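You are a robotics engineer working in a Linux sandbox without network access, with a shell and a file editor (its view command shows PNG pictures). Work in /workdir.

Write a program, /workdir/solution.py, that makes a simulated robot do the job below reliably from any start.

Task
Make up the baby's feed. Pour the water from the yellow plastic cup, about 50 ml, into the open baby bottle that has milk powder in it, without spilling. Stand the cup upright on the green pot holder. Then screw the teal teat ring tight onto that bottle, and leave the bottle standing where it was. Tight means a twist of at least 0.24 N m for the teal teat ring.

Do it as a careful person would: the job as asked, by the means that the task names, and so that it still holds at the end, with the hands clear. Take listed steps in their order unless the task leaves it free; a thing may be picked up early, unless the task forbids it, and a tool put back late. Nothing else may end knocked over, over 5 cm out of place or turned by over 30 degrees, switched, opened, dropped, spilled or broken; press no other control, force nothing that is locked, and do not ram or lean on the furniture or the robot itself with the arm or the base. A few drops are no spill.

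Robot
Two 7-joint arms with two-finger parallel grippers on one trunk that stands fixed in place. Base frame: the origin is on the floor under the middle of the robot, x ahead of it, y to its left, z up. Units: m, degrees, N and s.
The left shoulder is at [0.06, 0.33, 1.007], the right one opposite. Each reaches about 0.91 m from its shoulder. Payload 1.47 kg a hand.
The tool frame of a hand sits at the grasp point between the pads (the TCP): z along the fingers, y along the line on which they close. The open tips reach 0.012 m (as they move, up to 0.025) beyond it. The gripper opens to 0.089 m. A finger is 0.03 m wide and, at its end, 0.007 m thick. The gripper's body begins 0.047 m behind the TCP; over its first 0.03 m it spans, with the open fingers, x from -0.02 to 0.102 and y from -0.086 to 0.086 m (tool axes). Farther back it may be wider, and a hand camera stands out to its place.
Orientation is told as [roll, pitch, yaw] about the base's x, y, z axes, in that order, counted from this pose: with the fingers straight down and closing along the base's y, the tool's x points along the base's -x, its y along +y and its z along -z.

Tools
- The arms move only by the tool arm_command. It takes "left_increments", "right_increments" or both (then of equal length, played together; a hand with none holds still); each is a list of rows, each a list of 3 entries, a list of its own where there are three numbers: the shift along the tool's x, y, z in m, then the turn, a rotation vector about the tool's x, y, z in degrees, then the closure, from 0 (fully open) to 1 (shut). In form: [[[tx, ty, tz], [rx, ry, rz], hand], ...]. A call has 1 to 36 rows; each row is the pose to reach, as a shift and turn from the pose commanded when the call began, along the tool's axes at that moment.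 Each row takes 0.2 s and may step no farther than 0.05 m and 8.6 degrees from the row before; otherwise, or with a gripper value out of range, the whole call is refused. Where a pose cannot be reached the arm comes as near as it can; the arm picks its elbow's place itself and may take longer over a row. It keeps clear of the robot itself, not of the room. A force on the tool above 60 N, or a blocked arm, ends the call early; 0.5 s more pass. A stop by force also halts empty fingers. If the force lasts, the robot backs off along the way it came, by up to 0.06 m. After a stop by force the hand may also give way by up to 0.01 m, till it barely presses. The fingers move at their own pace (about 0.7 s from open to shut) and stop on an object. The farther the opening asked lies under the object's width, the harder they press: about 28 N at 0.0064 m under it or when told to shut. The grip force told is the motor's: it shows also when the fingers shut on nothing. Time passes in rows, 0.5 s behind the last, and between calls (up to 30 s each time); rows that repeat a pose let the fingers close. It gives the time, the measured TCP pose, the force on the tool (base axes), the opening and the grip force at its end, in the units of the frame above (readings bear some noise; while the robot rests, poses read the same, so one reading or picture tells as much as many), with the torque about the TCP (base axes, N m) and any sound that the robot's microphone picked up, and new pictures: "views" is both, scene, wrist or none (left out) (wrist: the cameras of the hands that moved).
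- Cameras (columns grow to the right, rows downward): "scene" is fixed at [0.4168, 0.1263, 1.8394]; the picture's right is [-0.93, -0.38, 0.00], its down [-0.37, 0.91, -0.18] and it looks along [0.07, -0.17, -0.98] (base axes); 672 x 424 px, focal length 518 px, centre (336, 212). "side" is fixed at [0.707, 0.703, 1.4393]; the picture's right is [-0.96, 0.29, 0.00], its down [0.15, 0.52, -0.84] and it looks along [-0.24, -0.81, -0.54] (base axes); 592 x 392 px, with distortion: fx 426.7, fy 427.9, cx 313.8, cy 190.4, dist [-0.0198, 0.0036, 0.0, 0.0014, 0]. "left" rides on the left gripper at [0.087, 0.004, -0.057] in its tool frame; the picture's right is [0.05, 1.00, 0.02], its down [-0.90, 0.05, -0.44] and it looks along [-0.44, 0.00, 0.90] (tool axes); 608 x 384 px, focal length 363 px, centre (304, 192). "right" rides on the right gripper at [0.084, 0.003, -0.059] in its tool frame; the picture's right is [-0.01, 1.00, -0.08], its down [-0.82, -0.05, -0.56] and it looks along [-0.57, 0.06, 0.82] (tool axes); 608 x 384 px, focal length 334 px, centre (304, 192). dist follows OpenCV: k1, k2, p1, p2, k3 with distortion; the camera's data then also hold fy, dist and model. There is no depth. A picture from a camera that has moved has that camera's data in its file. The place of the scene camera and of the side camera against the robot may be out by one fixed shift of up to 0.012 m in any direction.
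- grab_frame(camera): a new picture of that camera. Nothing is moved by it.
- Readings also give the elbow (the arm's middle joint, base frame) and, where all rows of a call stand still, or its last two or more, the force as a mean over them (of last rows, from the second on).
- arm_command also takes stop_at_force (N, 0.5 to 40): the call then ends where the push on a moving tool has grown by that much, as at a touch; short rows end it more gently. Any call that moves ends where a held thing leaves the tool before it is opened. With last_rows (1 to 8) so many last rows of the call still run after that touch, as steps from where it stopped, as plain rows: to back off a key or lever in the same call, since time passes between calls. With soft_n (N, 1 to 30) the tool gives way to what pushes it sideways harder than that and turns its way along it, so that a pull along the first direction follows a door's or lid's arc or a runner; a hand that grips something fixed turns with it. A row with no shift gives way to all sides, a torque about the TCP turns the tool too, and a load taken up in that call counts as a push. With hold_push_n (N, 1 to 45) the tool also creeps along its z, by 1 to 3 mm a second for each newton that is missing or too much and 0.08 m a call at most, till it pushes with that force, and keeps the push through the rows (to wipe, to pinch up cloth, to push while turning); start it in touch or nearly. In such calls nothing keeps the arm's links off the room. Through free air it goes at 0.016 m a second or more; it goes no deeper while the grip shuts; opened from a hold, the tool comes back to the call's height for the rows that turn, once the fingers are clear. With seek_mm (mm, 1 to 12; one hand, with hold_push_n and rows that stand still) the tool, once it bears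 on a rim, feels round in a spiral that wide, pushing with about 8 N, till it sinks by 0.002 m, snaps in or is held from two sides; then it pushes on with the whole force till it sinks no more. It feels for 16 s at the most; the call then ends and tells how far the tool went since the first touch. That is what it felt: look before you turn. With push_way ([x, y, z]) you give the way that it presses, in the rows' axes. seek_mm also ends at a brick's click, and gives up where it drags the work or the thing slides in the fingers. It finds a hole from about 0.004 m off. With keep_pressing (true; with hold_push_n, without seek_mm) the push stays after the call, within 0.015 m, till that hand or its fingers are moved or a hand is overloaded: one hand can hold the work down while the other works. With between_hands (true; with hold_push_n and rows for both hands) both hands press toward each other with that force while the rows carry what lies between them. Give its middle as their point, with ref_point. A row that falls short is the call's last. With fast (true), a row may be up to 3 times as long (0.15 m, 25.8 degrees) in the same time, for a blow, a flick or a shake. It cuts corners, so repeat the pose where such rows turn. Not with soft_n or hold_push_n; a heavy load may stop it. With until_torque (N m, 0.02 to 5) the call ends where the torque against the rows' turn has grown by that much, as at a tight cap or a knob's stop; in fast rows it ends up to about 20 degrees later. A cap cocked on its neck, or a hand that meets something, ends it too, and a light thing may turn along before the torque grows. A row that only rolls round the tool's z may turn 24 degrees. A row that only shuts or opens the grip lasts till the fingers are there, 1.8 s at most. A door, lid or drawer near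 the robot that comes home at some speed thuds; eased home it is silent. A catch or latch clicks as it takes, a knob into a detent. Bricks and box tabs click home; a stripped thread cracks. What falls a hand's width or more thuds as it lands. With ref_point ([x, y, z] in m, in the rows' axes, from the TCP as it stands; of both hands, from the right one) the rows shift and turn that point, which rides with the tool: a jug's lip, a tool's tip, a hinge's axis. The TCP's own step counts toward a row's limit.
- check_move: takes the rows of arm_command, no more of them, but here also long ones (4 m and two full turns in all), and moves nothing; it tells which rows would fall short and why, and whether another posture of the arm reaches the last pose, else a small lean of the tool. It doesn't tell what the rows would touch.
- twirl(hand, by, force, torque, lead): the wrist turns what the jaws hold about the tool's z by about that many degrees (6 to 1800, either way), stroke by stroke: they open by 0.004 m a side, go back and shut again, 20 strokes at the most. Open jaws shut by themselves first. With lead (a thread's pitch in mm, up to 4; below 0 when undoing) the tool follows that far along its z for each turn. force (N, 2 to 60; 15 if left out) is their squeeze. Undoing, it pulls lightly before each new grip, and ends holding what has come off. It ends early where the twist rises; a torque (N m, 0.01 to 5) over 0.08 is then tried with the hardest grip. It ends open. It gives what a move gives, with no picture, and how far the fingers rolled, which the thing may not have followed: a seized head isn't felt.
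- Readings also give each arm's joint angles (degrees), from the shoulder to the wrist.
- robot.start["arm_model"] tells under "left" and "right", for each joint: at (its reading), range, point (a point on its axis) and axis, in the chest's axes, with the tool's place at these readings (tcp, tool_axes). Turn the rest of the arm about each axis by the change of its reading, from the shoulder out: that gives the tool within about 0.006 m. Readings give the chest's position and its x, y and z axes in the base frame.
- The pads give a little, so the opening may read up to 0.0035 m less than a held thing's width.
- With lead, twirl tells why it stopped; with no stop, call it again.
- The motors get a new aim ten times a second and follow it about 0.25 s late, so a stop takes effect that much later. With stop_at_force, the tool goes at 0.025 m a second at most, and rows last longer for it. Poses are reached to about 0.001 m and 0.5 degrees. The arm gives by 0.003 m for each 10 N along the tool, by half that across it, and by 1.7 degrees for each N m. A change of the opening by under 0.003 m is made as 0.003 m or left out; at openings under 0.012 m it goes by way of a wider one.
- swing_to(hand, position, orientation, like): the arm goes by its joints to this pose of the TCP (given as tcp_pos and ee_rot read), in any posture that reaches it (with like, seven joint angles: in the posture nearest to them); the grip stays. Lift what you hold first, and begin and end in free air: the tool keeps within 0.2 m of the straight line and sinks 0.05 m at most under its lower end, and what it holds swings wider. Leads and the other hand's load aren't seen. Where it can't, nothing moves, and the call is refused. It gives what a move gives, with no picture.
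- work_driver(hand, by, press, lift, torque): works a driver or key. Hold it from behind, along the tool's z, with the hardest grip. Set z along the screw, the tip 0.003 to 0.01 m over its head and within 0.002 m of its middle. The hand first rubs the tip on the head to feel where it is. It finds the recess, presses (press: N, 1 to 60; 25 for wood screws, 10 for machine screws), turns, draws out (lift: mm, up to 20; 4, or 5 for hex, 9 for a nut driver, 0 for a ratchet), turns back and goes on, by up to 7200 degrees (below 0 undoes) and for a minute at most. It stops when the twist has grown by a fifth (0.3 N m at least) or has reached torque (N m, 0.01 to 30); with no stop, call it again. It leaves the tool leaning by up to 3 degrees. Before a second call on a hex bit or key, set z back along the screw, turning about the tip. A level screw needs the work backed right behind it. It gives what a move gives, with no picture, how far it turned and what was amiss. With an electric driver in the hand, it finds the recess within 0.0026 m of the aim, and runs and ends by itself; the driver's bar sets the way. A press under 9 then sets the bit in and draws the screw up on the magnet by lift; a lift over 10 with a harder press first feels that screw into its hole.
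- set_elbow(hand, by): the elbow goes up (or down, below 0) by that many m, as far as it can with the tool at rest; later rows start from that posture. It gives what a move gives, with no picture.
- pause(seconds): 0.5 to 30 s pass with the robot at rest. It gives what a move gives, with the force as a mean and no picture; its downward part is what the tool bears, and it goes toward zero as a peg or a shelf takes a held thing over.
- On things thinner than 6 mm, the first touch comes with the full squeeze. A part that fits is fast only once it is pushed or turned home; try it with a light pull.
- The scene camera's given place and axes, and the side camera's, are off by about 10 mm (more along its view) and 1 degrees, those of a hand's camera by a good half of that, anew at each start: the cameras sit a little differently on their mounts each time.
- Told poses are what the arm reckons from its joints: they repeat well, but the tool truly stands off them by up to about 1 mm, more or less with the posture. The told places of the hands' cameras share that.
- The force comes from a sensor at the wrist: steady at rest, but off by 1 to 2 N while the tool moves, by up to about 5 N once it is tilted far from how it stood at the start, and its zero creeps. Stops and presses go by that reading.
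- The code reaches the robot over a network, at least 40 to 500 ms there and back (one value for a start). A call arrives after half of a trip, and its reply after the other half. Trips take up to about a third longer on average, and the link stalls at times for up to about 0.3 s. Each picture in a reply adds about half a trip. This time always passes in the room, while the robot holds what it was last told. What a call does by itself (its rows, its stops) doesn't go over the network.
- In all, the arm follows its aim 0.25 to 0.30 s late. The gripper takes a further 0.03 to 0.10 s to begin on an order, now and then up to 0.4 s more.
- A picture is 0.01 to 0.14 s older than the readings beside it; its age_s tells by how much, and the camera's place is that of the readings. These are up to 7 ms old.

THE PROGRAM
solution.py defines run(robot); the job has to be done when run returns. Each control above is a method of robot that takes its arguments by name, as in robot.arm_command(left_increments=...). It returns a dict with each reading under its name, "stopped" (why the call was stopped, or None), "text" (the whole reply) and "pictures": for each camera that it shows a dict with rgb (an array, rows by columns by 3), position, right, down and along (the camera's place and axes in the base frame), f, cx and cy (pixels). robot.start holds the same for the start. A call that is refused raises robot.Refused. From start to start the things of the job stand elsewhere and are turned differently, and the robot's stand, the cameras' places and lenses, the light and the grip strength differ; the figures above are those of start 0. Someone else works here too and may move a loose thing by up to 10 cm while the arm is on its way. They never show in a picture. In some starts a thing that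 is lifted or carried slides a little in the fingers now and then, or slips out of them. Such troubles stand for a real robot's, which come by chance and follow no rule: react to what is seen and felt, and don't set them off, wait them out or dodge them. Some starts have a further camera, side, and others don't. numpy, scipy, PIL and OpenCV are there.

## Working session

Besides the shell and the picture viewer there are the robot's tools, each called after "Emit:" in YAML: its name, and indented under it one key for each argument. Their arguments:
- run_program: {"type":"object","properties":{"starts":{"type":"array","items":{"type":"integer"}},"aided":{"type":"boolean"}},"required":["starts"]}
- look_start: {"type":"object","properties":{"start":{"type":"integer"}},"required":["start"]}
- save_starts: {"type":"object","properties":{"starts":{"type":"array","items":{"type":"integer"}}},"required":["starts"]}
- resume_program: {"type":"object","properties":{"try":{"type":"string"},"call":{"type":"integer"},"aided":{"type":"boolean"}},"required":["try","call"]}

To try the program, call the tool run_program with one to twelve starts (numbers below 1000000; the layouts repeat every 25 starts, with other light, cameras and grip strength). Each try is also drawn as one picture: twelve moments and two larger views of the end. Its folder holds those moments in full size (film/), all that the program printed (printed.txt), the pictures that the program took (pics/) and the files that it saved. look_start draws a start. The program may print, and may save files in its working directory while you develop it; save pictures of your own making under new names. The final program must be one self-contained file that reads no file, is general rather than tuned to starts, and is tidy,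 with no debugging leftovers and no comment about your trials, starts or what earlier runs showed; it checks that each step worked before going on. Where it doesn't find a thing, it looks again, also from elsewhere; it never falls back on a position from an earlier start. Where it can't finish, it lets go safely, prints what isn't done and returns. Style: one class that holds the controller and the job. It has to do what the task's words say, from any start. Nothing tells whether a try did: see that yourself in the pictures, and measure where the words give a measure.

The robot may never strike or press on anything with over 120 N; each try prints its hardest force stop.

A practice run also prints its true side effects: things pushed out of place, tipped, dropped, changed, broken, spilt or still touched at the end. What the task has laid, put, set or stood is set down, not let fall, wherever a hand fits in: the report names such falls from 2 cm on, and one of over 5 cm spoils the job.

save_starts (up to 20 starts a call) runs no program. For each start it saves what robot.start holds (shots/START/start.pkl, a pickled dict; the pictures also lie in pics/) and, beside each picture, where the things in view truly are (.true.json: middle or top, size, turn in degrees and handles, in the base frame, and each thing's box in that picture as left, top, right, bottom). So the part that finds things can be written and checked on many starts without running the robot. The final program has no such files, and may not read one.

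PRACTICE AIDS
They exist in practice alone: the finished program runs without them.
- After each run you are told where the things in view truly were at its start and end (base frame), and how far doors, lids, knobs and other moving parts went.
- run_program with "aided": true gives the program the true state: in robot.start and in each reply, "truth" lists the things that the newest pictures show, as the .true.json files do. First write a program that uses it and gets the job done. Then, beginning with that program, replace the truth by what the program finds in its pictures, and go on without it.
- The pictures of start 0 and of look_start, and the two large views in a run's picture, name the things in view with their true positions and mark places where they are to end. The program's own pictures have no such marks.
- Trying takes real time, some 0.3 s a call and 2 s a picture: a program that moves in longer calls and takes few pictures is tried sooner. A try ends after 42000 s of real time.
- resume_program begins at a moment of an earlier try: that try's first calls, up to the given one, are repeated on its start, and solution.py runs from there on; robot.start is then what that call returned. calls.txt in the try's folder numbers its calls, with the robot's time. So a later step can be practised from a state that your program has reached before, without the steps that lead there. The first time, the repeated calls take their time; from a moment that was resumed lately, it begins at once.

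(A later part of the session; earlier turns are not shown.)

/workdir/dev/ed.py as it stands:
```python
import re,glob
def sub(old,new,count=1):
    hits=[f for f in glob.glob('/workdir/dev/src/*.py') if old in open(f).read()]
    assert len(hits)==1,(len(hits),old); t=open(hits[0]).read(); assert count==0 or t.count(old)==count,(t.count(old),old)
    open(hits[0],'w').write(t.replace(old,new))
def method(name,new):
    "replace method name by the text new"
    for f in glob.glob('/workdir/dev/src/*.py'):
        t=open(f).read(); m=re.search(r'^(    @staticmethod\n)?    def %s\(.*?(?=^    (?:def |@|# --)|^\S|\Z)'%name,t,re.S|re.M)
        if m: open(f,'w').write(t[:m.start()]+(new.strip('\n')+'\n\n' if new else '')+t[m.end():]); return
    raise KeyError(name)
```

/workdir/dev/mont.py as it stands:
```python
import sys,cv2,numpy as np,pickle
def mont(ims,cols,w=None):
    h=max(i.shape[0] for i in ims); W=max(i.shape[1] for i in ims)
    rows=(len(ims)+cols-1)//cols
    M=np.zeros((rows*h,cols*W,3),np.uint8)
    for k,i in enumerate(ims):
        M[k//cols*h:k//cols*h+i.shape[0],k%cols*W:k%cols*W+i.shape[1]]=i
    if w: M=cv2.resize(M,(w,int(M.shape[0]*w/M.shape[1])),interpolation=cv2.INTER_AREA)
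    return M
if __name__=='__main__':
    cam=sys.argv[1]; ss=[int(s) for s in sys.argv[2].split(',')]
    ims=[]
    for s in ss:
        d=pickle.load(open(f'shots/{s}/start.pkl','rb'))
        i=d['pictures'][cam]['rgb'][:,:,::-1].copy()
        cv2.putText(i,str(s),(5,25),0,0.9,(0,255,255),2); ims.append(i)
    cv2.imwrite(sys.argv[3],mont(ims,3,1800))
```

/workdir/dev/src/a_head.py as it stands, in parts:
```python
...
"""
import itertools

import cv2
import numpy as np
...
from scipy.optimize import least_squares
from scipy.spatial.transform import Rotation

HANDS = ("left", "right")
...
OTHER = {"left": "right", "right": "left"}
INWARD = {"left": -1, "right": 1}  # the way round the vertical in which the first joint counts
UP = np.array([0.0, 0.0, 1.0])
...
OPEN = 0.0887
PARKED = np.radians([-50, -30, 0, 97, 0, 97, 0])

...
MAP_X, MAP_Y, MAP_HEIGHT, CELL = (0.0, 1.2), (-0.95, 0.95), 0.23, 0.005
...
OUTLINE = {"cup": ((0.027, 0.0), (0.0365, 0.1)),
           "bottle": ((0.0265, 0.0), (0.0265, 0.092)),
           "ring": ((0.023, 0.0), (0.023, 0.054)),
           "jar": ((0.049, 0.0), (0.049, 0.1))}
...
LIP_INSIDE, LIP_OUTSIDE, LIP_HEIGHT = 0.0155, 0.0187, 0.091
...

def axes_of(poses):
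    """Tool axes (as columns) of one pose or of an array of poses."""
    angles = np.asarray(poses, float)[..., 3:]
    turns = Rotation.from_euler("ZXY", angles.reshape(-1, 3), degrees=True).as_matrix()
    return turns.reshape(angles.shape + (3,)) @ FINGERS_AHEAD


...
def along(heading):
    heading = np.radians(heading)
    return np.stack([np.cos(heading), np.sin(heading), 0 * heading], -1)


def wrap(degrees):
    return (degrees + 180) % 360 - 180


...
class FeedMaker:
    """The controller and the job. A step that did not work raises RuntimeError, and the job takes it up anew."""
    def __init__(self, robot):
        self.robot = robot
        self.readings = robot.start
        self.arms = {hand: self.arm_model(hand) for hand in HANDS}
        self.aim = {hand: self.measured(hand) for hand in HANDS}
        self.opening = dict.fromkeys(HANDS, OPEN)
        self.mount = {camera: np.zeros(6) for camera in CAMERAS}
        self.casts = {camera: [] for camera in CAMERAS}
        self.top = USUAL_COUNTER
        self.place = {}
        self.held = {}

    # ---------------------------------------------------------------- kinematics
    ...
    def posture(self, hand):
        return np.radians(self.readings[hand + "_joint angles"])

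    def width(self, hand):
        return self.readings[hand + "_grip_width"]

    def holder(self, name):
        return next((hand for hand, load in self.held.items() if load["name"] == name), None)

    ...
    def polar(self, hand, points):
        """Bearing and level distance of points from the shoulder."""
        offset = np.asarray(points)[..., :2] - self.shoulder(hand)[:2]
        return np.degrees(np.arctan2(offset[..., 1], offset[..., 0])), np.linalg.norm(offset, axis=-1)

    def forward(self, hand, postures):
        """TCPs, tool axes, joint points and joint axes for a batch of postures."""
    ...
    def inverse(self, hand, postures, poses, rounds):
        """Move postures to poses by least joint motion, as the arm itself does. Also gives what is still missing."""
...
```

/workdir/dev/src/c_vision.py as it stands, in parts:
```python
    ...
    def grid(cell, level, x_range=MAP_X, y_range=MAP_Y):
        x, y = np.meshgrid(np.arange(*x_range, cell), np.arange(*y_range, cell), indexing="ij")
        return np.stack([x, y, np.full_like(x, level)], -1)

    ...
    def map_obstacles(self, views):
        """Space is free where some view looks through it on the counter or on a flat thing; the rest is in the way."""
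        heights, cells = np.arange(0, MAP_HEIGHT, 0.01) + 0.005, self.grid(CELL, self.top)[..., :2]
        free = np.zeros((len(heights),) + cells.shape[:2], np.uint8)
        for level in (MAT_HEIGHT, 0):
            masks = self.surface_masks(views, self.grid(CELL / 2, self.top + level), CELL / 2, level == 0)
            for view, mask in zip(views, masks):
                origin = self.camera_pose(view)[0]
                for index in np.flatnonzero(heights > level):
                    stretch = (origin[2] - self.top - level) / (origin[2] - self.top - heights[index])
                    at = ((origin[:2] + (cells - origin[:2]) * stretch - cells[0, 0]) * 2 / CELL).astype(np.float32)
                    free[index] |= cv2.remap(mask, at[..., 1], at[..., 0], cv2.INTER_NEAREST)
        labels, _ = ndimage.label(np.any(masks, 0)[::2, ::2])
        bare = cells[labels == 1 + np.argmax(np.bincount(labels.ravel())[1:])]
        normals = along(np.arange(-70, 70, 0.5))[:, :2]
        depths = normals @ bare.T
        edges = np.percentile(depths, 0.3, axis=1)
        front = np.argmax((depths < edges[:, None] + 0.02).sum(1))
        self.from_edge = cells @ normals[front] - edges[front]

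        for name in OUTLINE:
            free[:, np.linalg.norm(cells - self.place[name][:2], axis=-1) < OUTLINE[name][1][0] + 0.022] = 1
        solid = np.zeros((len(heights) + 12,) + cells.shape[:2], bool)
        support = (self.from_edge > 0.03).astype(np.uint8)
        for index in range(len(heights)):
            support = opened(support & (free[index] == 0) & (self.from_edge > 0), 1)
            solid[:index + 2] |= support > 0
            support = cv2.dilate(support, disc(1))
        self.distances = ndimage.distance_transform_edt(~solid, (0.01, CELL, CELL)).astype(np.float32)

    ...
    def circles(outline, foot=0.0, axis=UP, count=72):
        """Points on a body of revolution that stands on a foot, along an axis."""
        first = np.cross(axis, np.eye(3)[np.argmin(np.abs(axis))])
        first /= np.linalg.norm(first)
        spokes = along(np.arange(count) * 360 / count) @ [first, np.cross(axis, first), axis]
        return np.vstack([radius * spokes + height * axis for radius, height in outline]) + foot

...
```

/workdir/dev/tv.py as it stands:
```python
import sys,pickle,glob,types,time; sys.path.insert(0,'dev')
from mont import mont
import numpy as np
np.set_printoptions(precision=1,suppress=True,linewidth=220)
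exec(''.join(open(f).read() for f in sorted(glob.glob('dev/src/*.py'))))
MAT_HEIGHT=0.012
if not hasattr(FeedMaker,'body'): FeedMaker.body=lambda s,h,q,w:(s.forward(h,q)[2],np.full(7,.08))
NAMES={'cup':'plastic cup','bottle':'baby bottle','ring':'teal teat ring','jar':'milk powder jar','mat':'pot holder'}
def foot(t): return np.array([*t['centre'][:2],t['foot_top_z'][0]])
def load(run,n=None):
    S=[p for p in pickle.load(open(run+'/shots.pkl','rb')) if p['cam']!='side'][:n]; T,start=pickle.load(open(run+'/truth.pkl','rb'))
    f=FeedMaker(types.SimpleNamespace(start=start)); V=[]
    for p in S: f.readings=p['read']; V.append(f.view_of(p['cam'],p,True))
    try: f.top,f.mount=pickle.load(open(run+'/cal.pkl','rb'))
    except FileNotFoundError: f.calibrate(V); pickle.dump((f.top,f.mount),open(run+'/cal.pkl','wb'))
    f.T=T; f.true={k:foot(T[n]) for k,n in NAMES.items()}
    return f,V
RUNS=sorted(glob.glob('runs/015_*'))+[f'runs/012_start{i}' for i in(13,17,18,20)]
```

View /workdir/dev/m1.png

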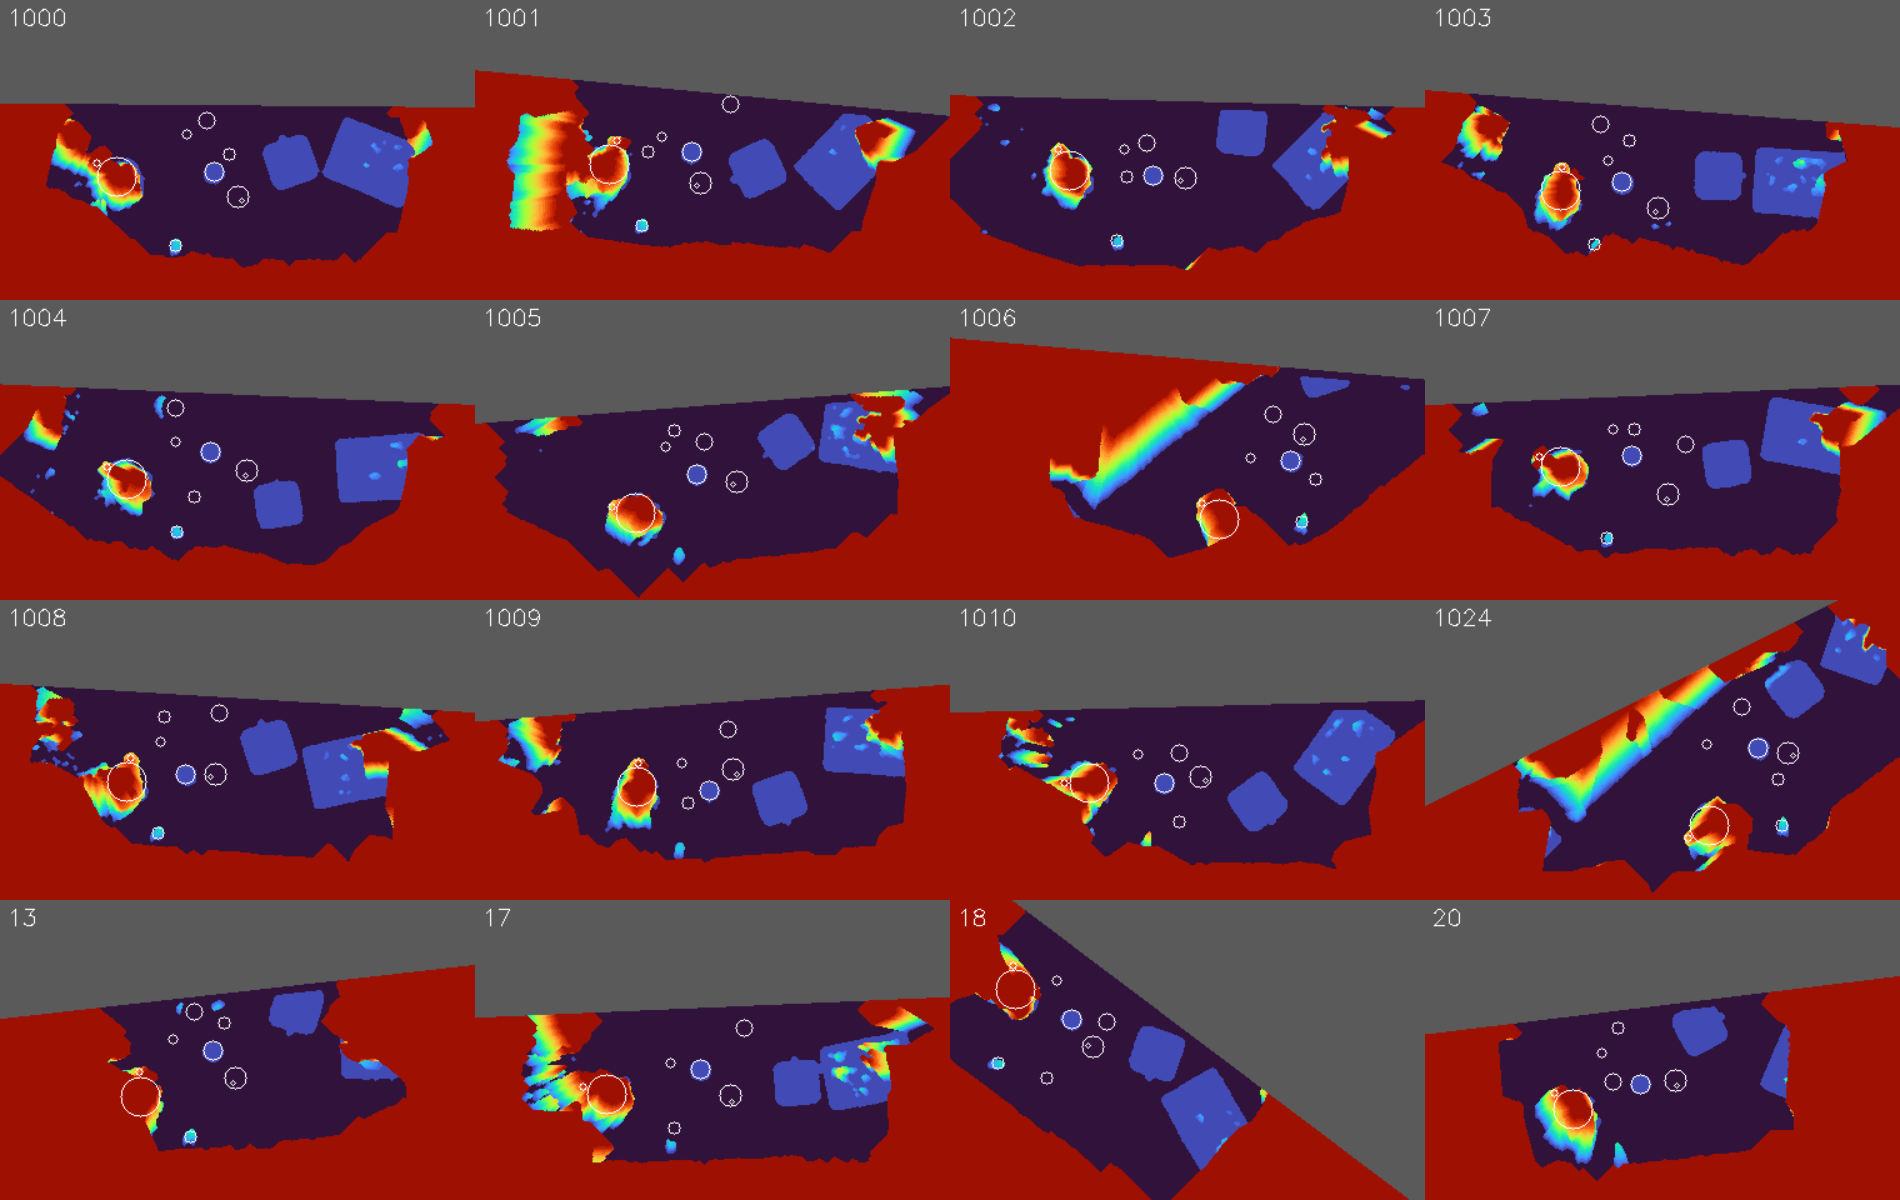

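```bash
cd /workdir; cat > /tmp/e.py <<'E'
import sys; sys.path.insert(0,'dev')
from ed import *
sub('''        labels, _ = ndimage.label(np.any(masks, 0)[::2, ::2])
''','''        middle = np.mean(list(self.place.values()), 0)[:2]
        labels, _ = ndimage.label(np.any(masks, 0)[::2, ::2] & (np.linalg.norm(cells - middle, axis=-1) < 0.55))
''')
sub('''        for name in OUTLINE:
            free[''','''        for name in OUTLINE.keys() & self.place.keys():
            free[''')
sub('import itertools\n','import itertools\nfrom types import SimpleNamespace\n')
sub('if load["name"] == name','if load.name == name')
sub('''

def axes_of(''','''
# Grips as (dip, height over the foot, how far the TCP stays short of the axis), and the openings that go with them.
GRIPS = {"cup": ((20, 0.057, 0.006), (26, 0.059, 0.008)), "bottle": ((20, 0.048, 0.004), (33, 0.048, 0.005)),
         "ring": ((90, 0.025, 0.0),)}
STEADYING_GRIPS = ((8, 0.052, 0.006), (0, 0.063, 0.005))
APPROACH_OPENING = {"cup": OPEN, "bottle": 0.08, "ring": 0.07}
GRIP_WIDTH = {"cup": 0.067, "bottle": 0.05, "ring": 0.045}
WRIST_SEEDS = ((0, 0, 0), (70, 60, -70), (-70, 60, 70), (130, 60, -140), (-130, 60, 140))
HOVER, STAND_OFF, CARRY_HEIGHTS = 0.23, 0.07, (0.04, 0.075, 0.125, 0.22)
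FULL_TILT, FLOW_TILT = 110, 56
RING_SEATED, RING_HOME, THREAD_LEAD, STROKE, TIGHT_TORQUE = 0.085, 0.079, 0.003, 70, 0.4


def axes_of(''')
sub('''def wrap(''','''def distance(first, second):
    """Distance over the counter, without the height."""
    return np.linalg.norm(np.asarray(first)[..., :2] - np.asarray(second)[..., :2], axis=-1)


def shifted(pose, shift):
    return pose + np.r_[shift, 0, 0, 0]


def wrap(''')
sub('np.linalg.norm(cells - middle, axis=-1)','distance(cells, middle)')
sub('np.linalg.norm(cells - self.place[name][:2], axis=-1)','distance(cells, self.place[name])')
sub('middle = np.mean(list(self.place.values()), 0)[:2]','middle = np.mean(list(self.place.values()), 0)')
sub('''        self.held = {}
''','''        self.distances = self.from_edge = None
        self.held = {}  # for each hand that carries a thing: its name, its foot in the tool frame, its upright dip
        self.astride = {}  # for each hand whose fingers stand round a thing at rest: its name
        self.home, self.bottle_turn = None, 0.0
        self.poured = self.cup_stood = self.capped = self.tight = False
        self.random = np.random.default_rng(0)
''')
E
python /tmp/e.py; cd dev/src
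cat > b_plan.py <<'E'
    # ---------------------------------------------------------------- clearance

    @staticmethod
    def gripper_spheres(opening):
        """Rows of (x, y, z, radius) in the tool frame; the first FINGER_SPHERES are the fingers."""
        half = opening / 2
        paired = [(x, half + 0.005, z, 0.007) for x in (-0.009, 0.009) for z in (0.012, -0.006)]
        paired += [(0, half + 0.009, -0.03, 0.017), (0, 0.6 * half + 0.04, -0.066, 0.021), (0, 0.028, -0.069, 0.023),
                   (0, 0.022, -0.1, 0.032), (0, 0.012, -0.14, 0.04), (0, 0.048, -0.165, 0.015)]
        single = [(0, 0, -0.069, 0.023), (-0.038, 0, -0.092, 0.018), (-0.038, 0, -0.108, 0.018),
                  (0.092, 0, -0.078, 0.02), (0.062, 0, -0.104, 0.014),
                  (0, 0, -0.19, 0.044), (0, 0, -0.23, 0.044), (0, 0, -0.27, 0.046)]
        return np.array([(x, side * y, z, radius) for x, y, z, radius in paired for side in (1, -1)] + single)

    def body(self, hand, postures, opening, load=None):
        """Centres (for each posture) and radii of spheres that cover a gripper, its load and its arm."""
        tcp, tool, points, axes = self.forward(hand, postures)
        riding = self.gripper_spheres(opening)
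        if load:
            (low, _), (high, height) = OUTLINE[load.name]
            skin = self.circles([(low, 0), (high, height / 2), (high, height)], load.foot, upright(load.dip), 8)
            riding = np.vstack([riding, np.pad(np.vstack([skin, load.foot]), ((0, 0), (0, 1)), constant_values=0.003)])
        shoulder, upper, elbow, wrist = (points[:, joint] for joint in (0, 2, 3, 4))
        forearm = axes[:, 4] * np.sign(np.sum(axes[:, 4] * (wrist - elbow), 1, keepdims=True))
        links = [(wrist, 0.048), (wrist + 0.06 * axes[:, 5], 0.048), (wrist + 0.04 * axes[:, 5] - 0.09 * forearm, 0.05),
                 (wrist - 0.17 * forearm, 0.055), (wrist - 0.25 * forearm, 0.06), (wrist - 0.33 * forearm, 0.07),
                 (elbow, 0.1), ((shoulder + upper) / 2, 0.085), (shoulder, 0.1)]
        centres = np.concatenate([tcp[:, None] + riding[:, :3] @ tool.transpose(0, 2, 1),
                                  np.stack([centre for centre, _ in links], 1)], 1)
        return centres, np.r_[riding[:, 3], [radius for _, radius in links]]

    @staticmethod
    def outside_cylinder(points, foot, radius, height):
        out, over = distance(points, foot) - radius, points[..., 2] - foot[2] - height
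        return np.where((out > 0) & (over > 0), np.hypot(out, over), np.maximum(out, over))

    def room(self, points, ignore=()):
        """Distance of points from everything that stands on the counter."""
        index = (points - [MAP_X[0], MAP_Y[0], self.top + 0.005]) / [CELL, CELL, 0.01]
        gap = ndimage.map_coordinates(self.distances, np.moveaxis(index[..., [2, 0, 1]], -1, 0), order=1, mode="nearest")
        for name in (OUTLINE.keys() & self.place.keys()) - set(ignore):
            radius, height = OUTLINE[name][1]
            if name == "bottle" and self.capped:
                height = RING_SEATED + OUTLINE["ring"][1][1]
            gap = np.minimum(gap, self.outside_cylinder(points, self.place[name], radius, height))
        return gap

    def clearance(self, hand, postures, opening, ignore=(), load=None, partner=None):
        """Least gap between an arm and its surroundings; the counter, which is known best, counts threefold."""
        centres, radii = self.body(hand, postures, opening, load)
        centres, radii = centres[:, :-2], radii[:-2]
        gap = self.room(centres, (*ignore, load.name) if load else ignore)
        gap = np.minimum(gap, distance(centres, MAST) - 0.04)
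        for side in HANDS:
            gap = np.minimum(gap, self.outside_cylinder(centres, self.shoulder(side), 0.11, 0.07))
        other = OTHER[hand]
        others, sizes = partner or self.body(other, self.posture(other), self.width(other), self.held.get(other))
        between = cdist(centres.reshape(-1, 3), others[0, FINGER_SPHERES:]) - sizes[FINGER_SPHERES:]
        gap = np.minimum(gap, between.min(1).reshape(gap.shape))
        return np.minimum(gap - radii, 3 * (centres[..., 2] - radii - self.top)).min(1)

    # ---------------------------------------------------------------- planning

    def trace(self, hand, postures, paths, opening, **surroundings):
        """Follow a batch of paths in thought. Gives the last postures, and costs: infinite where a path can't be run."""
        paths = np.asarray(paths)
        postures = np.array(np.broadcast_to(postures, (len(paths), 7)))
        low, high = self.arms[hand]["range"].copy()
        low[3], high[3] = np.radians(ELBOW_RANGE)
        steps = [paths[:, 0]]
        for leg in range(1, paths.shape[1]):
            change = paths[:, leg] - paths[:, leg - 1]
            count = int(np.ceil(max(np.linalg.norm(change[:, :3], axis=1).max() / 0.03, np.abs(change[:, 3:]).max() / 12)))
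            steps += [paths[:, leg - 1] + change * step / count for step in range(1, count + 1)]
        costs = np.zeros(len(paths))
        for poses in steps:
            alive = np.flatnonzero(np.isfinite(costs))
            if not alive.size:
                break
            reached, missing = self.inverse(hand, postures[alive], poses[alive], 3)
            stride = np.degrees(np.abs(reached - postures[alive]).max(1))
            margin = np.degrees(np.minimum(reached - low, high - reached).min(1))
            gap = self.clearance(hand, reached, opening, **surroundings)
            cost = (np.maximum([2 - gap / 0.015, 1.2 - margin / 20, stride / 20 - 1], 0) ** 2).sum(0)
            cost[(missing > 0.002) | (gap < 0.004) | (margin < 3) | (stride > 45)] = np.inf
            postures[alive], costs[alive] = reached, np.maximum(costs[alive], cost)
        return postures, costs

    def ranked(self, costs, **columns):
        """The ways that can be run, best first. A little chance keeps a second attempt from repeating the first."""
        costs = costs + self.random.uniform(0, 0.05, len(costs))
        return [SimpleNamespace(cost=costs[index], **{name: column[index] for name, column in columns.items()})
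                for index in np.argsort(costs) if np.isfinite(costs[index])]

    @staticmethod
    def best(ways, sequel, tries):
        """Of the first ways, the one that is cheapest together with the best of its sequel(way), as a list."""
        chosen = []
        for way in ways[:tries]:
            if chosen and chosen[0].cost < way.cost + 1:
                break
            rest = sequel(way)
            if rest and (not chosen or way.cost + rest[0].cost < chosen[0].cost):
                way.cost += rest[0].cost
                chosen = [way]
        return chosen

    def retreat(self, hand, pose):
        """The path from a grasp back along the fingers and then up into free air."""
        back = shifted(pose, -STAND_OFF * axes_of(pose)[:, 2])
        bearing, reach = self.polar(hand, back)
        pull_in = max(0, reach - np.interp(pose[5], (30, 90), (0.8, 0.56)))
        return np.array([pose, back, shifted(back, max(0, self.top + HOVER - back[2]) * UP - pull_in * along(bearing))])

    def carry_path(self, hand, start, end, load, height):
        """Up till the load's foot is at a height over the counter, round the shoulder, and to over the end."""
        first, last = (shifted(pose, (self.top + height - foot_of(pose, load)[2]) * UP) for pose in (start, end))
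        bearings, reaches = self.polar(hand, [first, last])
        middle = (first + last) / 2
        middle[:2] = (self.shoulder(hand) + reaches.mean() * along(bearings.mean()))[:2]
        return np.array([start, first, middle, last])

    def headings(self, hand, foot, dip):
        return self.polar(hand, foot)[0] + (np.arange(-165, 166, 15) if dip > 60 else np.arange(-105, 106, 15))

    def ways_to_grasp(self, hand, name, grips, partner=None):
        foot, paths, seeds = self.place[name], [], []
        for dip, height, short in grips:
            for heading in self.headings(hand, foot, dip):
                pose = np.r_[foot + height * UP - short * along(heading), heading, 0, dip]
                bearing = self.polar(hand, pose[:3] - 0.25 * axes_of(pose)[:, 2])[0]
                for wrist in [(0, 90, INWARD[hand] * (bearing - heading))] if dip > 60 else WRIST_SEEDS:
                    paths.append(self.retreat(hand, pose))
                    seeds.append(np.radians([INWARD[hand] * bearing, 20, 0, 90, *wrist]))
        paths = np.array(paths)
        postures, _ = self.inverse(hand, np.array(seeds), paths[:, 0], 25)
        distinct = np.unique(np.c_[paths[:, 0], np.round(postures[:, 4] / 1.5)], axis=0, return_index=True)[1]
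        paths, postures = paths[distinct], postures[distinct]
        entries, costs = self.trace(hand, postures, paths, APPROACH_OPENING[name], ignore=[name], partner=partner)
        costs += entries ** 2 @ [0, 0, 0.15, 0, 0.04, 0, 0.02]
        return self.ranked(costs, hand=[hand] * len(paths), path=paths[:, ::-1], entry=entries, posture=postures,
                           load=[load_of(name, foot, path[0]) for path in paths])

    def ways_to_stand(self, hand, pose, posture, load, foot, turn=None):
        """Ways to carry a load to a place and leave it there; with turn, those that turn it by that much come first."""
        options = list(itertools.product(self.headings(hand, foot, load.dip), CARRY_HEIGHTS))
        ends = [standing_pose(load, foot, heading) for heading, _ in options]
        paths = [self.carry_path(hand, pose, end, load, height) for end, (_, height) in zip(ends, options)]
        postures, costs = self.trace(hand, posture, paths, GRIP_WIDTH[load.name], load=load)
        leaving = [np.vstack([path[-1], self.retreat(hand, end)]) for path, end in zip(paths, ends)]
        costs += self.trace(hand, postures, leaving, APPROACH_OPENING[load.name], ignore=[load.name])[1]
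        headings, heights = np.transpose(options)
        costs += 5 * heights + np.abs(headings - pose[3]) / 400
        if turn is not None:
            costs += np.minimum(3, ((headings - pose[3] - turn) / 20) ** 2)
        return self.ranked(costs, path=paths)

    def pouring_pose(self, load, heading, side, height, tilt):
        """The cup starts upright beside the bottle, at a height, and its lip sinks over the mouth as it tilts."""
        radius, tall = OUTLINE["cup"][1]
        lip = load.foot + tall * upright(load.dip) + [0, side * radius, 0]
        over = np.interp(tilt, (0, 40, FLOW_TILT, 72), (height + tall - LIP_HEIGHT, 0.035, 0.015, 0.009))
        back = np.interp(tilt, (0, 40, FLOW_TILT), (0.06, 0.02, 0.007))
        pose = np.r_[self.place["bottle"] + (LIP_HEIGHT + over) * UP + back * along(heading + side * 90),
                     heading, side * tilt, load.dip]
        return shifted(pose, -axes_of(pose) @ lip)

    def ways_to_pour(self, hand, pose, posture, load):
        options = list(itertools.product(self.headings(hand, self.place["bottle"], load.dip), (1, -1), CARRY_HEIGHTS))
        tilting = [[self.pouring_pose(load, *option, tilt) for tilt in (0, 20, 40, FLOW_TILT, 80, FULL_TILT)]
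                   for option in options]
        paths = [self.carry_path(hand, pose, poses[0], load, option[2]) for poses, option in zip(tilting, options)]
        postures, costs = self.trace(hand, posture, paths, GRIP_WIDTH["cup"], load=load)
        costs += self.trace(hand, postures, tilting, GRIP_WIDTH["cup"], load=load, ignore=["bottle"])[1]
        costs += [4 * height + abs(heading - pose[3]) / 400 for heading, _, height in options]
        return self.ranked(costs, path=paths, posture=postures, option=options)

    def ways_to_cap(self, hand, pose, posture, load, holder_heading, partner=None):
        """Ways to bring the ring over the held bottle, with room for the strokes and the camera away from the holder."""
        foot = self.place["bottle"]
        bearing = self.polar(hand, foot)[0]
        paths, strokes, costs = [], [], []
        gates = [np.zeros(3)] + [0.1 * along(holder_heading + turn) for turn in range(-90, 91, 45)]
        for offset, gate, height in itertools.product((-10, 0, 10), gates, (0.12, 0.2)):
            end = standing_pose(load, foot + RING_HOME * UP, bearing + wrap(holder_heading - bearing) + offset)
            over = shifted(end, (0.12 - RING_HOME) * UP)
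            paths.append(np.vstack([self.carry_path(hand, pose, shifted(end, gate), load, height), over]))
            strokes.append([over] + [end + [0, 0, 0, turn, 0, 0] for turn in (0, STROKE / 2, -STROKE / 2)])
            costs.append(3 * height + 3 * np.linalg.norm(gate))
        postures, carrying = self.trace(hand, posture, paths, GRIP_WIDTH["ring"], load=load, partner=partner)
        _, turning = self.trace(hand, postures, strokes, RING_LOOSE, ignore=["ring", "bottle"], partner=partner)
        return self.ranked(costs + carrying + turning / 2, path=paths)

    def plan_pouring(self):
        """The best grasp of the cup from which it can be poured and then stood on the pot holder, or None."""
        def pour_and_stand(grasp):
            pours = self.ways_to_pour(grasp.hand, grasp.path[-1], grasp.posture, grasp.load)
            return self.best(pours, lambda pour: self.ways_to_stand(
                grasp.hand, pour.path[-1], pour.posture, grasp.load, self.place["mat"]), 3)

        return self.best_grasp("cup", [self.place["bottle"], self.place["mat"]], pour_and_stand)

    def plan_shift(self, name, foot, turn=None):
        return self.best_grasp(name, [foot], lambda grasp: self.ways_to_stand(
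            grasp.hand, grasp.path[-1], grasp.posture, grasp.load, foot, turn))

    def best_grasp(self, name, goals, sequel):
        hands = [hand for hand in HANDS if self.polar(hand, [self.place[name], *goals])[1].max() < REACH]
        ways = [way for hand in hands for way in self.best(self.ways_to_grasp(hand, name, GRIPS[name]), sequel, 6)]
        return min(ways, key=lambda way: way.cost, default=None)

    def ways_to_fetch_ring(self, hand, holder_heading, partner=None):
        return self.best(self.ways_to_grasp(hand, "ring", GRIPS["ring"], partner), lambda grasp: self.ways_to_cap(
            hand, grasp.path[-1], grasp.posture, grasp.load, holder_heading, partner), 3)

    def plan_capping(self):
        """The best grasp to steady the bottle while the other hand fetches the ring and screws it on, or None."""
        def fetch_ring(hold):
            holder = self.body(hold.hand, hold.posture, GRIP_WIDTH["bottle"])
            return self.ways_to_fetch_ring(OTHER[hold.hand], hold.path[-1, 3], holder)

        things = [self.place["bottle"], self.place["ring"]]
        hands = [hand for hand in HANDS if self.polar(OTHER[hand], things)[1].max() < REACH_FROM_ABOVE]
        ways = [way for hand in hands
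                for way in self.best(self.ways_to_grasp(hand, "bottle", STEADYING_GRIPS), fetch_ring, 4)]
        return min(ways, key=lambda way: way.cost, default=None)

    def free_spots(self, name):
        """Places on the bare counter with room for a thing, first those that are roomy, near it and handy."""
        spots = self.grid(CELL, self.top)[::4, ::4][self.from_edge[::4, ::4] > 0.06]
        room = self.room(spots, [name])
        near, far = np.sort([self.polar(hand, spots)[1] for hand in HANDS], 0)
        costs = (distance(spots, self.place[name]) - 4 * np.minimum(room, 0.11)
                 + 3 * np.maximum([near - 0.6, far - 0.72, 0.55 - far], 0).sum(0))
        costs[room < 0.055] = np.inf
        while np.isfinite(costs.min()):
            spot = spots[costs.argmin()]
            yield spot
            costs[distance(spots, spot) < 0.06] = np.inf

    def cost_if(self, plan, **places):
        """What a plan would cost if things stood at these places."""
        actual, self.place = self.place, {**self.place, **places}
        way = plan()
        self.place = actual
        return way.cost if way else np.inf

    def handier_spot(self, name, cost_at, cost_now):
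        """A spot to which it pays to shift a thing, by cost_at(spot), or None."""
        chosen, lowest = None, cost_now - SHIFT_COST
        for spot in itertools.islice(self.free_spots(name), 8):
            if lowest < EASY_COST:
                break
            cost = cost_at(spot)
            if cost < lowest:
                cost += self.cost_if(lambda: self.plan_shift(name, spot, 0)) / 2
            if cost < lowest:
                chosen, lowest = spot, cost - 1
        return chosen

E
cd /workdir; cat > /tmp/e.py <<'E'
import sys; sys.path.insert(0,'dev')
from ed import *
sub('from scipy.spatial.transform','from scipy.spatial.distance import cdist\nfrom scipy.spatial.transform')
sub('''PARKED =''','''FINGER_SPHERES = 10
MAST = (-0.06, 0.0)
ELBOW_RANGE = (28, 178)
REACH, REACH_FROM_ABOVE = 0.92, 0.71
PARKED =''')
sub('''FULL_TILT, FLOW''','''RING_LOOSE = 0.056
EASY_COST, SHIFT_COST = 3.0, 4.0
FULL_TILT, FLOW''')
sub('''def wrap(''','''def upright(dip):
    """The upward direction in the frame of a tool that dips by so much."""
    return axes_of([0, 0, 0, 0, 0, dip])[2]


def load_of(name, foot, pose):
    return SimpleNamespace(name=name, foot=(foot - pose[:3]) @ axes_of(pose), dip=pose[5])


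def foot_of(pose, load):
    return pose[:3] + axes_of(pose) @ load.foot


def standing_pose(load, foot, heading):
    """The pose in which a load stands upright on a place."""
    pose = np.r_[foot, heading, 0, load.dip]
    return shifted(pose, -axes_of(pose) @ load.foot)


def wrap(''')
E
python /tmp/e.py; cat >> dev/tv.py <<'E'
def loadmap(run):
    T,start=pickle.load(open(run+'/truth.pkl','rb')); f=FeedMaker(types.SimpleNamespace(start=start))
    f.top,f.mount=pickle.load(open(run+'/cal.pkl','rb')); f.place,f.distances,f.from_edge=pickle.load(open(run+'/map.pkl','rb'))
    f.readings=dict(start,**{h+'_joint angles':np.degrees(PARKED) for h in HANDS}); f.T=T
    return f
E
python dev/tmap.py >/dev/null; cat > dev/tplan.py <<'E'
import sys; sys.path.insert(0,'dev')
from tv import *
d=lambda w: 'None' if w is None else '%s %.1f h%d d%d %s'%(w.hand[0],w.cost,w.path[-1,3],w.path[-1,5],np.degrees(w.posture).astype(int).tolist())
for run in RUNS:
    f=loadmap(run); t=time.time(); a=f.plan_pouring(); t1=time.time(); f.place['cup']=f.place['mat']; b=f.plan_capping()
    print(run[14:],f.place['bottle'][:2]*100,d(a),'%.0fs |'%(t1-t),d(b),'%.0fs'%(time.time()-t1))
E
python dev/tplan.py
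```

```text
1000 [62.  -3.1] None 1s | None 0s
1001 [ 60.8 -26.1] None 1s | None 0s
1002 [ 70.7 -24.4] None 1s | None 0s
1003 [ 56.  -13.3] None 1s | None 0s
1004 [ 78.5 -17.2] None 1s | None 0s
1005 [ 52.  -15.2] None 1s | None 0s
1006 [71.6 51.5] None 0s | None 0s
1007 [ 51.5 -11.3] None 1s | None 1s
1008 [ 46.9 -29.2] None 1s | None 0s
1009 [81.2 -9.8] None 0s | None 0s
1010 [88.6 -3.2] None 0s | None 0s
1024 [71.6 46.5] None 0s | None 0s
13 [49. -5.] None 1s | None 0s
17 [ 91.5 -15.2] None 0s | None 0s
18 [ 71.4 -56.2] None 0s | None 0s
20 [ 51.  -17.6] None 1s | None 0s
```

```bash
cd /workdir; cat > /tmp/e.py <<'E'
import sys; sys.path.insert(0,'dev')
from ed import *
sub('''    def ranked(''','''    def trace_carry(self, hand, posture, paths, load, partner=None):
        """As trace, with a load that counts once the first, upright leg is over."""
        paths, opening = np.array(paths), GRIP_WIDTH[load.name]
        postures, lifting = self.trace(hand, posture, paths[:, :2], opening, ignore=[load.name], partner=partner)
        postures, costs = self.trace(hand, postures, paths[:, 1:], opening, load=load, partner=partner)
        return postures, costs + lifting / 4

    def ranked(''')
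sub('self.trace(hand, posture, paths, GRIP_WIDTH[load.name], load=load)','self.trace_carry(hand, posture, paths, load)')
sub('self.trace(hand, posture, paths, GRIP_WIDTH["cup"], load=load)','self.trace_carry(hand, posture, paths, load)')
sub('self.trace(hand, posture, paths, GRIP_WIDTH["ring"], load=load, partner=partner)','self.trace_carry(hand, posture, paths, load, partner)')
E
python /tmp/e.py; python dev/tplan.py
```

```text
1000 [62.  -3.1] l 1.1 h-2 d26 [66, 20, -5, 116, -91, 48, 130] 3s | l 2.1 h12 d0 [58, 36, -8, 106, -109, 70, 147] 1s
1001 [ 60.8 -26.1] None 3s | None 0s
1002 [ 70.7 -24.4] l 1.6 h-28 d26 [45, 29, 0, 100, -132, 19, 141] 5s | None 0s
1003 [ 56.  -13.3] r 1.1 h70 d26 [-21, 3, 5, 139, 75, 67, -139] 2s | l 2.0 h17 d8 [68, 46, -8, 88, -87, 73, 133] 1s
1004 [ 78.5 -17.2] l 1.7 h-102 d26 [40, 32, 6, 100, 88, 46, -125] 5s | None 0s
1005 [ 52.  -15.2] l 1.3 h-80 d20 [14, 23, 6, 115, 97, 53, -137] 4s | l 2.2 h-1 d0 [71, 37, -8, 106, -109, 70, 148] 1s
1006 [71.6 51.5] l 5.8 h61 d26 [34, -4, -5, 147, -73, 70, 140] 2s | None 0s
1007 [ 51.5 -11.3] l 1.0 h-99 d26 [-1, 30, 4, 102, 64, 75, -130] 4s | l 2.1 h-89 d0 [17, 33, 8, 113, 109, 73, -150] 1s
1008 [ 46.9 -29.2] l 1.1 h14 d20 [72, 22, -6, 117, -81, 67, 136] 2s | l 2.1 h-26 d8 [72, 40, -7, 95, -124, 48, 148] 1s
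1009 [81.2 -9.8] l 1.5 h14 d26 [52, 7, -5, 133, -93, 52, 135] 2s | None 0s
1010 [88.6 -3.2] None 1s | None 0s
1024 [71.6 46.5] None 1s | None 0s
13 [49. -5.] r 4.1 h82 d26 [-11, -1, 5, 144, 74, 69, -139] 2s | l 5.1 h-56 d0 [30, 14, 2, 141, 153, 68, -170] 1s
17 [ 91.5 -15.2] None 0s | None 0s
18 [ 71.4 -56.2] None 1s | None 0s
20 [ 51.  -17.6] l 1.5 h-53 d26 [38, 57, 2, 59, 91, 11, -100] 2s | l 2.0 h-3 d8 [71, 36, -8, 104, -104, 62, 143] 1s
```

```bash
cd /workdir; cat > /tmp/t.py <<'E'
import sys; sys.path.insert(0,'dev')
from tv import *
d=lambda w: '%.1f h%d d%d %s'%(w.cost,w.path[-1][3],w.path[-1][5],np.degrees(w.posture).astype(int).tolist())
for run,h in(('runs/015_start1024','left'),('runs/012_start18','right'),('runs/015_start1001','left'),('runs/012_start13','left')):
    f=loadmap(run); G=f.ways_to_grasp(h,'cup',GRIPS['cup']); print(run,len(G),{k:(v[:2]*100) for k,v in f.place.items()})
    for g in G[:4]:
        P=f.ways_to_pour(h,g.path[-1],g.posture,g.load); S=P and f.ways_to_stand(h,P[0].path[-1],P[0].posture,g.load,f.place['mat'])
        print('  ',d(g),'|',len(P),P and d(P[0]),P and P[0].option[1:],'|',len(S),S and round(S[0].cost,1))
im=cv2.imread('dev/m1.png'); cv2.imwrite('dev/m2.png',np.hstack([im[300:600,950:1425],im[600:900,1425:]]))
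E
python /tmp/t.py
```

```text
runs/015_start1024 17 {'cup': array([42.9, 31.9]), 'bottle': array([71.6, 46.5]), 'ring': array([57.6, 17.7]), 'jar': array([60.5, 49.5]), 'mat': array([35.6, 53.1])}
   0.1 h58 d26 [40, -8, -5, 152, -71, 72, 141] | 0 [] [] | 0 []
   0.2 h73 d26 [40, 1, -4, 140, -59, 80, 143] | 0 [] [] | 0 []
   0.2 h73 d20 [42, 5, -5, 140, -61, 84, 147] | 0 [] [] | 0 []
   0.2 h88 d20 [39, 14, -5, 128, -51, 91, 148] | 0 [] [] | 0 []
runs/012_start18 16 {'cup': array([ 49. , -31.9]), 'bottle': array([ 71.4, -56.2]), 'ring': array([ 32.3, -52.5]), 'jar': array([ 59., -37.]), 'mat': array([ 61.2, -12.4])}
   0.1 h-43 d26 [30, -6, -5, 152, -91, 57, 141] | 0 [] [] | 0 []
   0.2 h-58 d26 [34, 2, -5, 142, -75, 67, 141] | 0 [] [] | 0 []
   0.2 h-58 d20 [37, 5, -5, 142, -78, 72, 146] | 0 [] [] | 0 []
   0.2 h-43 d20 [33, -2, -5, 152, -95, 63, 147] | 0 [] [] | 0 []
runs/015_start1001 35 {'cup': array([41.5,  7.1]), 'bottle': array([ 60.8, -26.1]), 'ring': array([ 54.4, -20.4]), 'jar': array([72.5, -5. ]), 'mat': array([67.1, 17.5])}
   0.1 h8 d26 [64, -5, -5, 150, -92, 56, 140] | 0 [] [] | 0 []
   0.1 h53 d20 [69, 24, -5, 115, -54, 90, 143] | 0 [] [] | 0 []
   0.1 h-126 d20 [2, 24, 5, 115, 54, 90, -143] | 0 [] [] | 0 []
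   0.1 h-81 d26 [7, -5, 5, 150, 92, 56, -140] | 0 [] [] | 0 []
runs/012_start13 1 {'cup': array([ 44.7, -16.9]), 'bottle': array([49., -5.]), 'ring': array([ 55.4, -26.1]), 'jar': array([71.,  0.]), 'mat': array([43. , 23.1])}
   2.8 h-37 d26 [54, 16, 0, 119, -139, 24, 150] | 6 1.1 h-26 d26 [46, -7, -17, 127, -143, 4, 142] (1, 0.125) | 7 0.8
```

View /workdir/dev/m2.png

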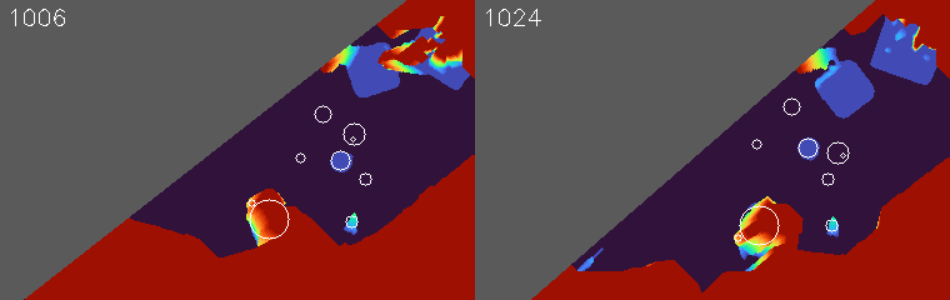

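```bash
cd /workdir; cat > /tmp/t.py <<'E'
import sys; sys.path.insert(0,'dev')
from tv import *
d=lambda w: '%.1f h%d d%d %s'%(w.cost,w.path[-1][3],w.path[-1][5],np.degrees(w.posture).astype(int).tolist())
f=loadmap('runs/012_start18'); h='right'
G=f.ways_to_grasp(h,'cup',GRIPS['cup'])
for g in G: print(d(g))
foot=f.place['cup']
for head in(-45,0):
  pose=np.r_[foot+.059*UP,head,0,26]
  for w in WRIST_SEEDS:
    q,e=f.inverse(h,np.radians([f.polar(h,pose[:3]-.25*axes_of(pose)[:,2])[0],20,0,90,*w]),pose,25); print(np.degrees(q).round(),e*1e3,f.clearance(h,q,OPEN,['cup'])*1e3, (f.forward(h,q)[2][0,4]-foot)*1e3)
E
python /tmp/t.py
```

```text
0.1 h-43 d26 [30, -6, -5, 152, -91, 57, 141]
0.2 h-58 d26 [34, 2, -5, 142, -75, 67, 141]
0.2 h-58 d20 [37, 5, -5, 142, -78, 72, 146]
0.2 h-43 d20 [33, -2, -5, 152, -95, 63, 147]
0.5 h-73 d26 [35, 10, -4, 130, -62, 77, 141]
0.6 h-73 d20 [37, 14, -5, 129, -65, 81, 145]
0.8 h-58 d26 [32, 31, 5, 124, 104, -71, -24]
1.1 h-58 d20 [-92, -59, 119, 117, 148, -41, -55]
1.4 h31 d26 [-19, -13, 6, 159, 113, 45, -143]
1.5 h-88 d26 [33, 19, -4, 118, -51, 86, 142]
1.6 h31 d20 [-22, -10, 5, 160, 117, 53, -151]
1.7 h-88 d20 [35, 23, -5, 116, -53, 90, 144]
2.3 h46 d26 [-27, -6, 5, 152, 91, 57, -141]
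2.5 h46 d20 [-30, -2, 5, 152, 95, 63, -147]
2.8 h-103 d26 [88, 79, -84, 108, 16, 81, 95]
2.9 h-103 d20 [87, 85, -84, 106, 16, 83, 94]
[[118.  68. -83. 158.  29.   7.  62.]] [0.] [-66.9] [-215.4  120.2  135.3]
[[-79. -61. 104. 129. 164. -22. -80.]] [0.] [-2.2] [-108.1  213.9  155. ]
[[ 30.  -5.  -6. 151. -91.  58. 141.]] [0.] [37.5] [-172.1  104.8  220.5]
[[ -79.  -66.   97.  127.  175.  -23. -102.]] [108.3] [-8.6] [-96.6 209.1 183.1]
[[ 29.  -5.  -5. 151. -91.  58. 141.]] [0.] [37.5] [-172.1  104.8  220.5]
[[ 11.  10.  -8. 171.   3. -65.   2.]] [0.] [16.7] [-255.1   -2.2   98.8]
[[ -22.  -17.   26.  158.  175.   26. -171.]] [21.6] [27.5] [-189.    12.   234.5]
[[  16.  -16.  -15.  158. -174.   27.  171.]] [0.] [29.6] [-188.8  -11.8  234.7]
[[ -18.  -17.   22.  158.  175.   26. -173.]] [26.2] [27.] [-188.8    9.2  234.8]
[[   8.  -16.   -7.  158. -175.   27.  175.]] [0.7] [29.7] [-188.6   -7.2  235.2]
```

```bash
cd /workdir; cat >> dev/tv.py <<'E'
def why(f,hand,q,path,opening,**kw):
    "first reason for which a single path fails"
    path=np.array(path)
    for leg in range(1,len(path)):
        for t in np.linspace(0,1,12)[1:]:
            pose=path[leg-1]+(path[leg]-path[leg-1])*t; r,e=f.inverse(hand,q,pose,4); d=np.degrees(r[0]); g=f.clearance(hand,r,opening,**kw)[0]
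            lo,hi=np.degrees(f.arms[hand]['range']); lo[3],hi[3]=ELBOW_RANGE; m=np.minimum(d-lo,hi-d)
            if e[0]>.002 or g<.004 or m.min()<3:
                c,ra=f.body(hand,r,opening,kw.get('load')); ig=list(kw.get('ignore',()))+([kw['load'].name] if kw.get('load') else []); gg=(f.room(c,ig)-ra)[0,:-2]
                return None,'leg%d %.1f e%.0f gap%.0f(room %.0f sph%d) J%d=%d'%(leg,t,e[0]*1e3,g*1e3,gg.min()*1e3,gg.argmin(),m.argmin()+1,d[m.argmin()])
            q=r
    return q,'ok %s'%np.degrees(q[0]).astype(int).tolist()
E
cat > /tmp/t.py <<'E'
import sys; sys.path.insert(0,'dev')
from tv import *
f=loadmap('runs/012_start18'); h='right'
g=f.ways_to_grasp(h,'cup',GRIPS['cup'])[0]
for head in f.headings(h,f.place['bottle'],26)[1:-4]:
    p0=f.pouring_pose(g.load,head,1,.125,0); path=f.carry_path(h,g.path[-1],p0,g.load,.125)
    q,w=why(f,h,g.posture,path,.067,ignore=['cup']); print(int(head),w,*([] if q is None else [why(f,h,q,[p0]+[f.pouring_pose(g.load,head,s,.125,t) for t in(0,20,40,56,80,110)],.067,ignore=['bottle'],load=g.load)[1] for s in(1,-1)]),sep=' | ')
E
python /tmp/t.py
```

```text
-109 | leg3 0.6 e13 gap65(room 65 sph0) J4=7
-94 | leg3 0.8 e11 gap65(room 65 sph0) J4=8
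-79 | ok [4, 62, -15, 35, -50, 73, 89] | leg4 0.5 e0 gap27(room 27 sph54) J7=172 | leg5 0.7 e0 gap3(room 3 sph54) J4=69
-64 | ok [8, 41, -17, 71, -60, 50, 96] | leg4 0.1 e0 gap32(room 32 sph18) J7=172 | leg5 0.8 e0 gap4(room 4 sph54) J4=90
-49 | ok [9, 30, -20, 88, -72, 32, 100] | leg3 0.7 e7 gap43(room 43 sph16) J7=175 | leg5 0.8 e0 gap3(room 3 sph25) J4=103
-34 | ok [9, 23, -25, 98, -88, 14, 106] | leg3 0.3 e0 gap49(room 49 sph22) J7=174 | leg5 1.0 e0 gap2(room 2 sph26) J5=-109
-19 | ok [3, 21, -21, 95, -131, -1, 139] | leg2 0.8 e0 gap56(room 56 sph21) J7=173 | leg1 0.8 e0 gap60(room 60 sph54) J5=-173
-4 | leg3 0.6 e13 gap72(room 72 sph21) J7=175
10 | leg3 0.4 e14 gap66(room 66 sph1) J5=-175
25 | leg3 0.3 e0 gap64(room 64 sph1) J5=-174
```

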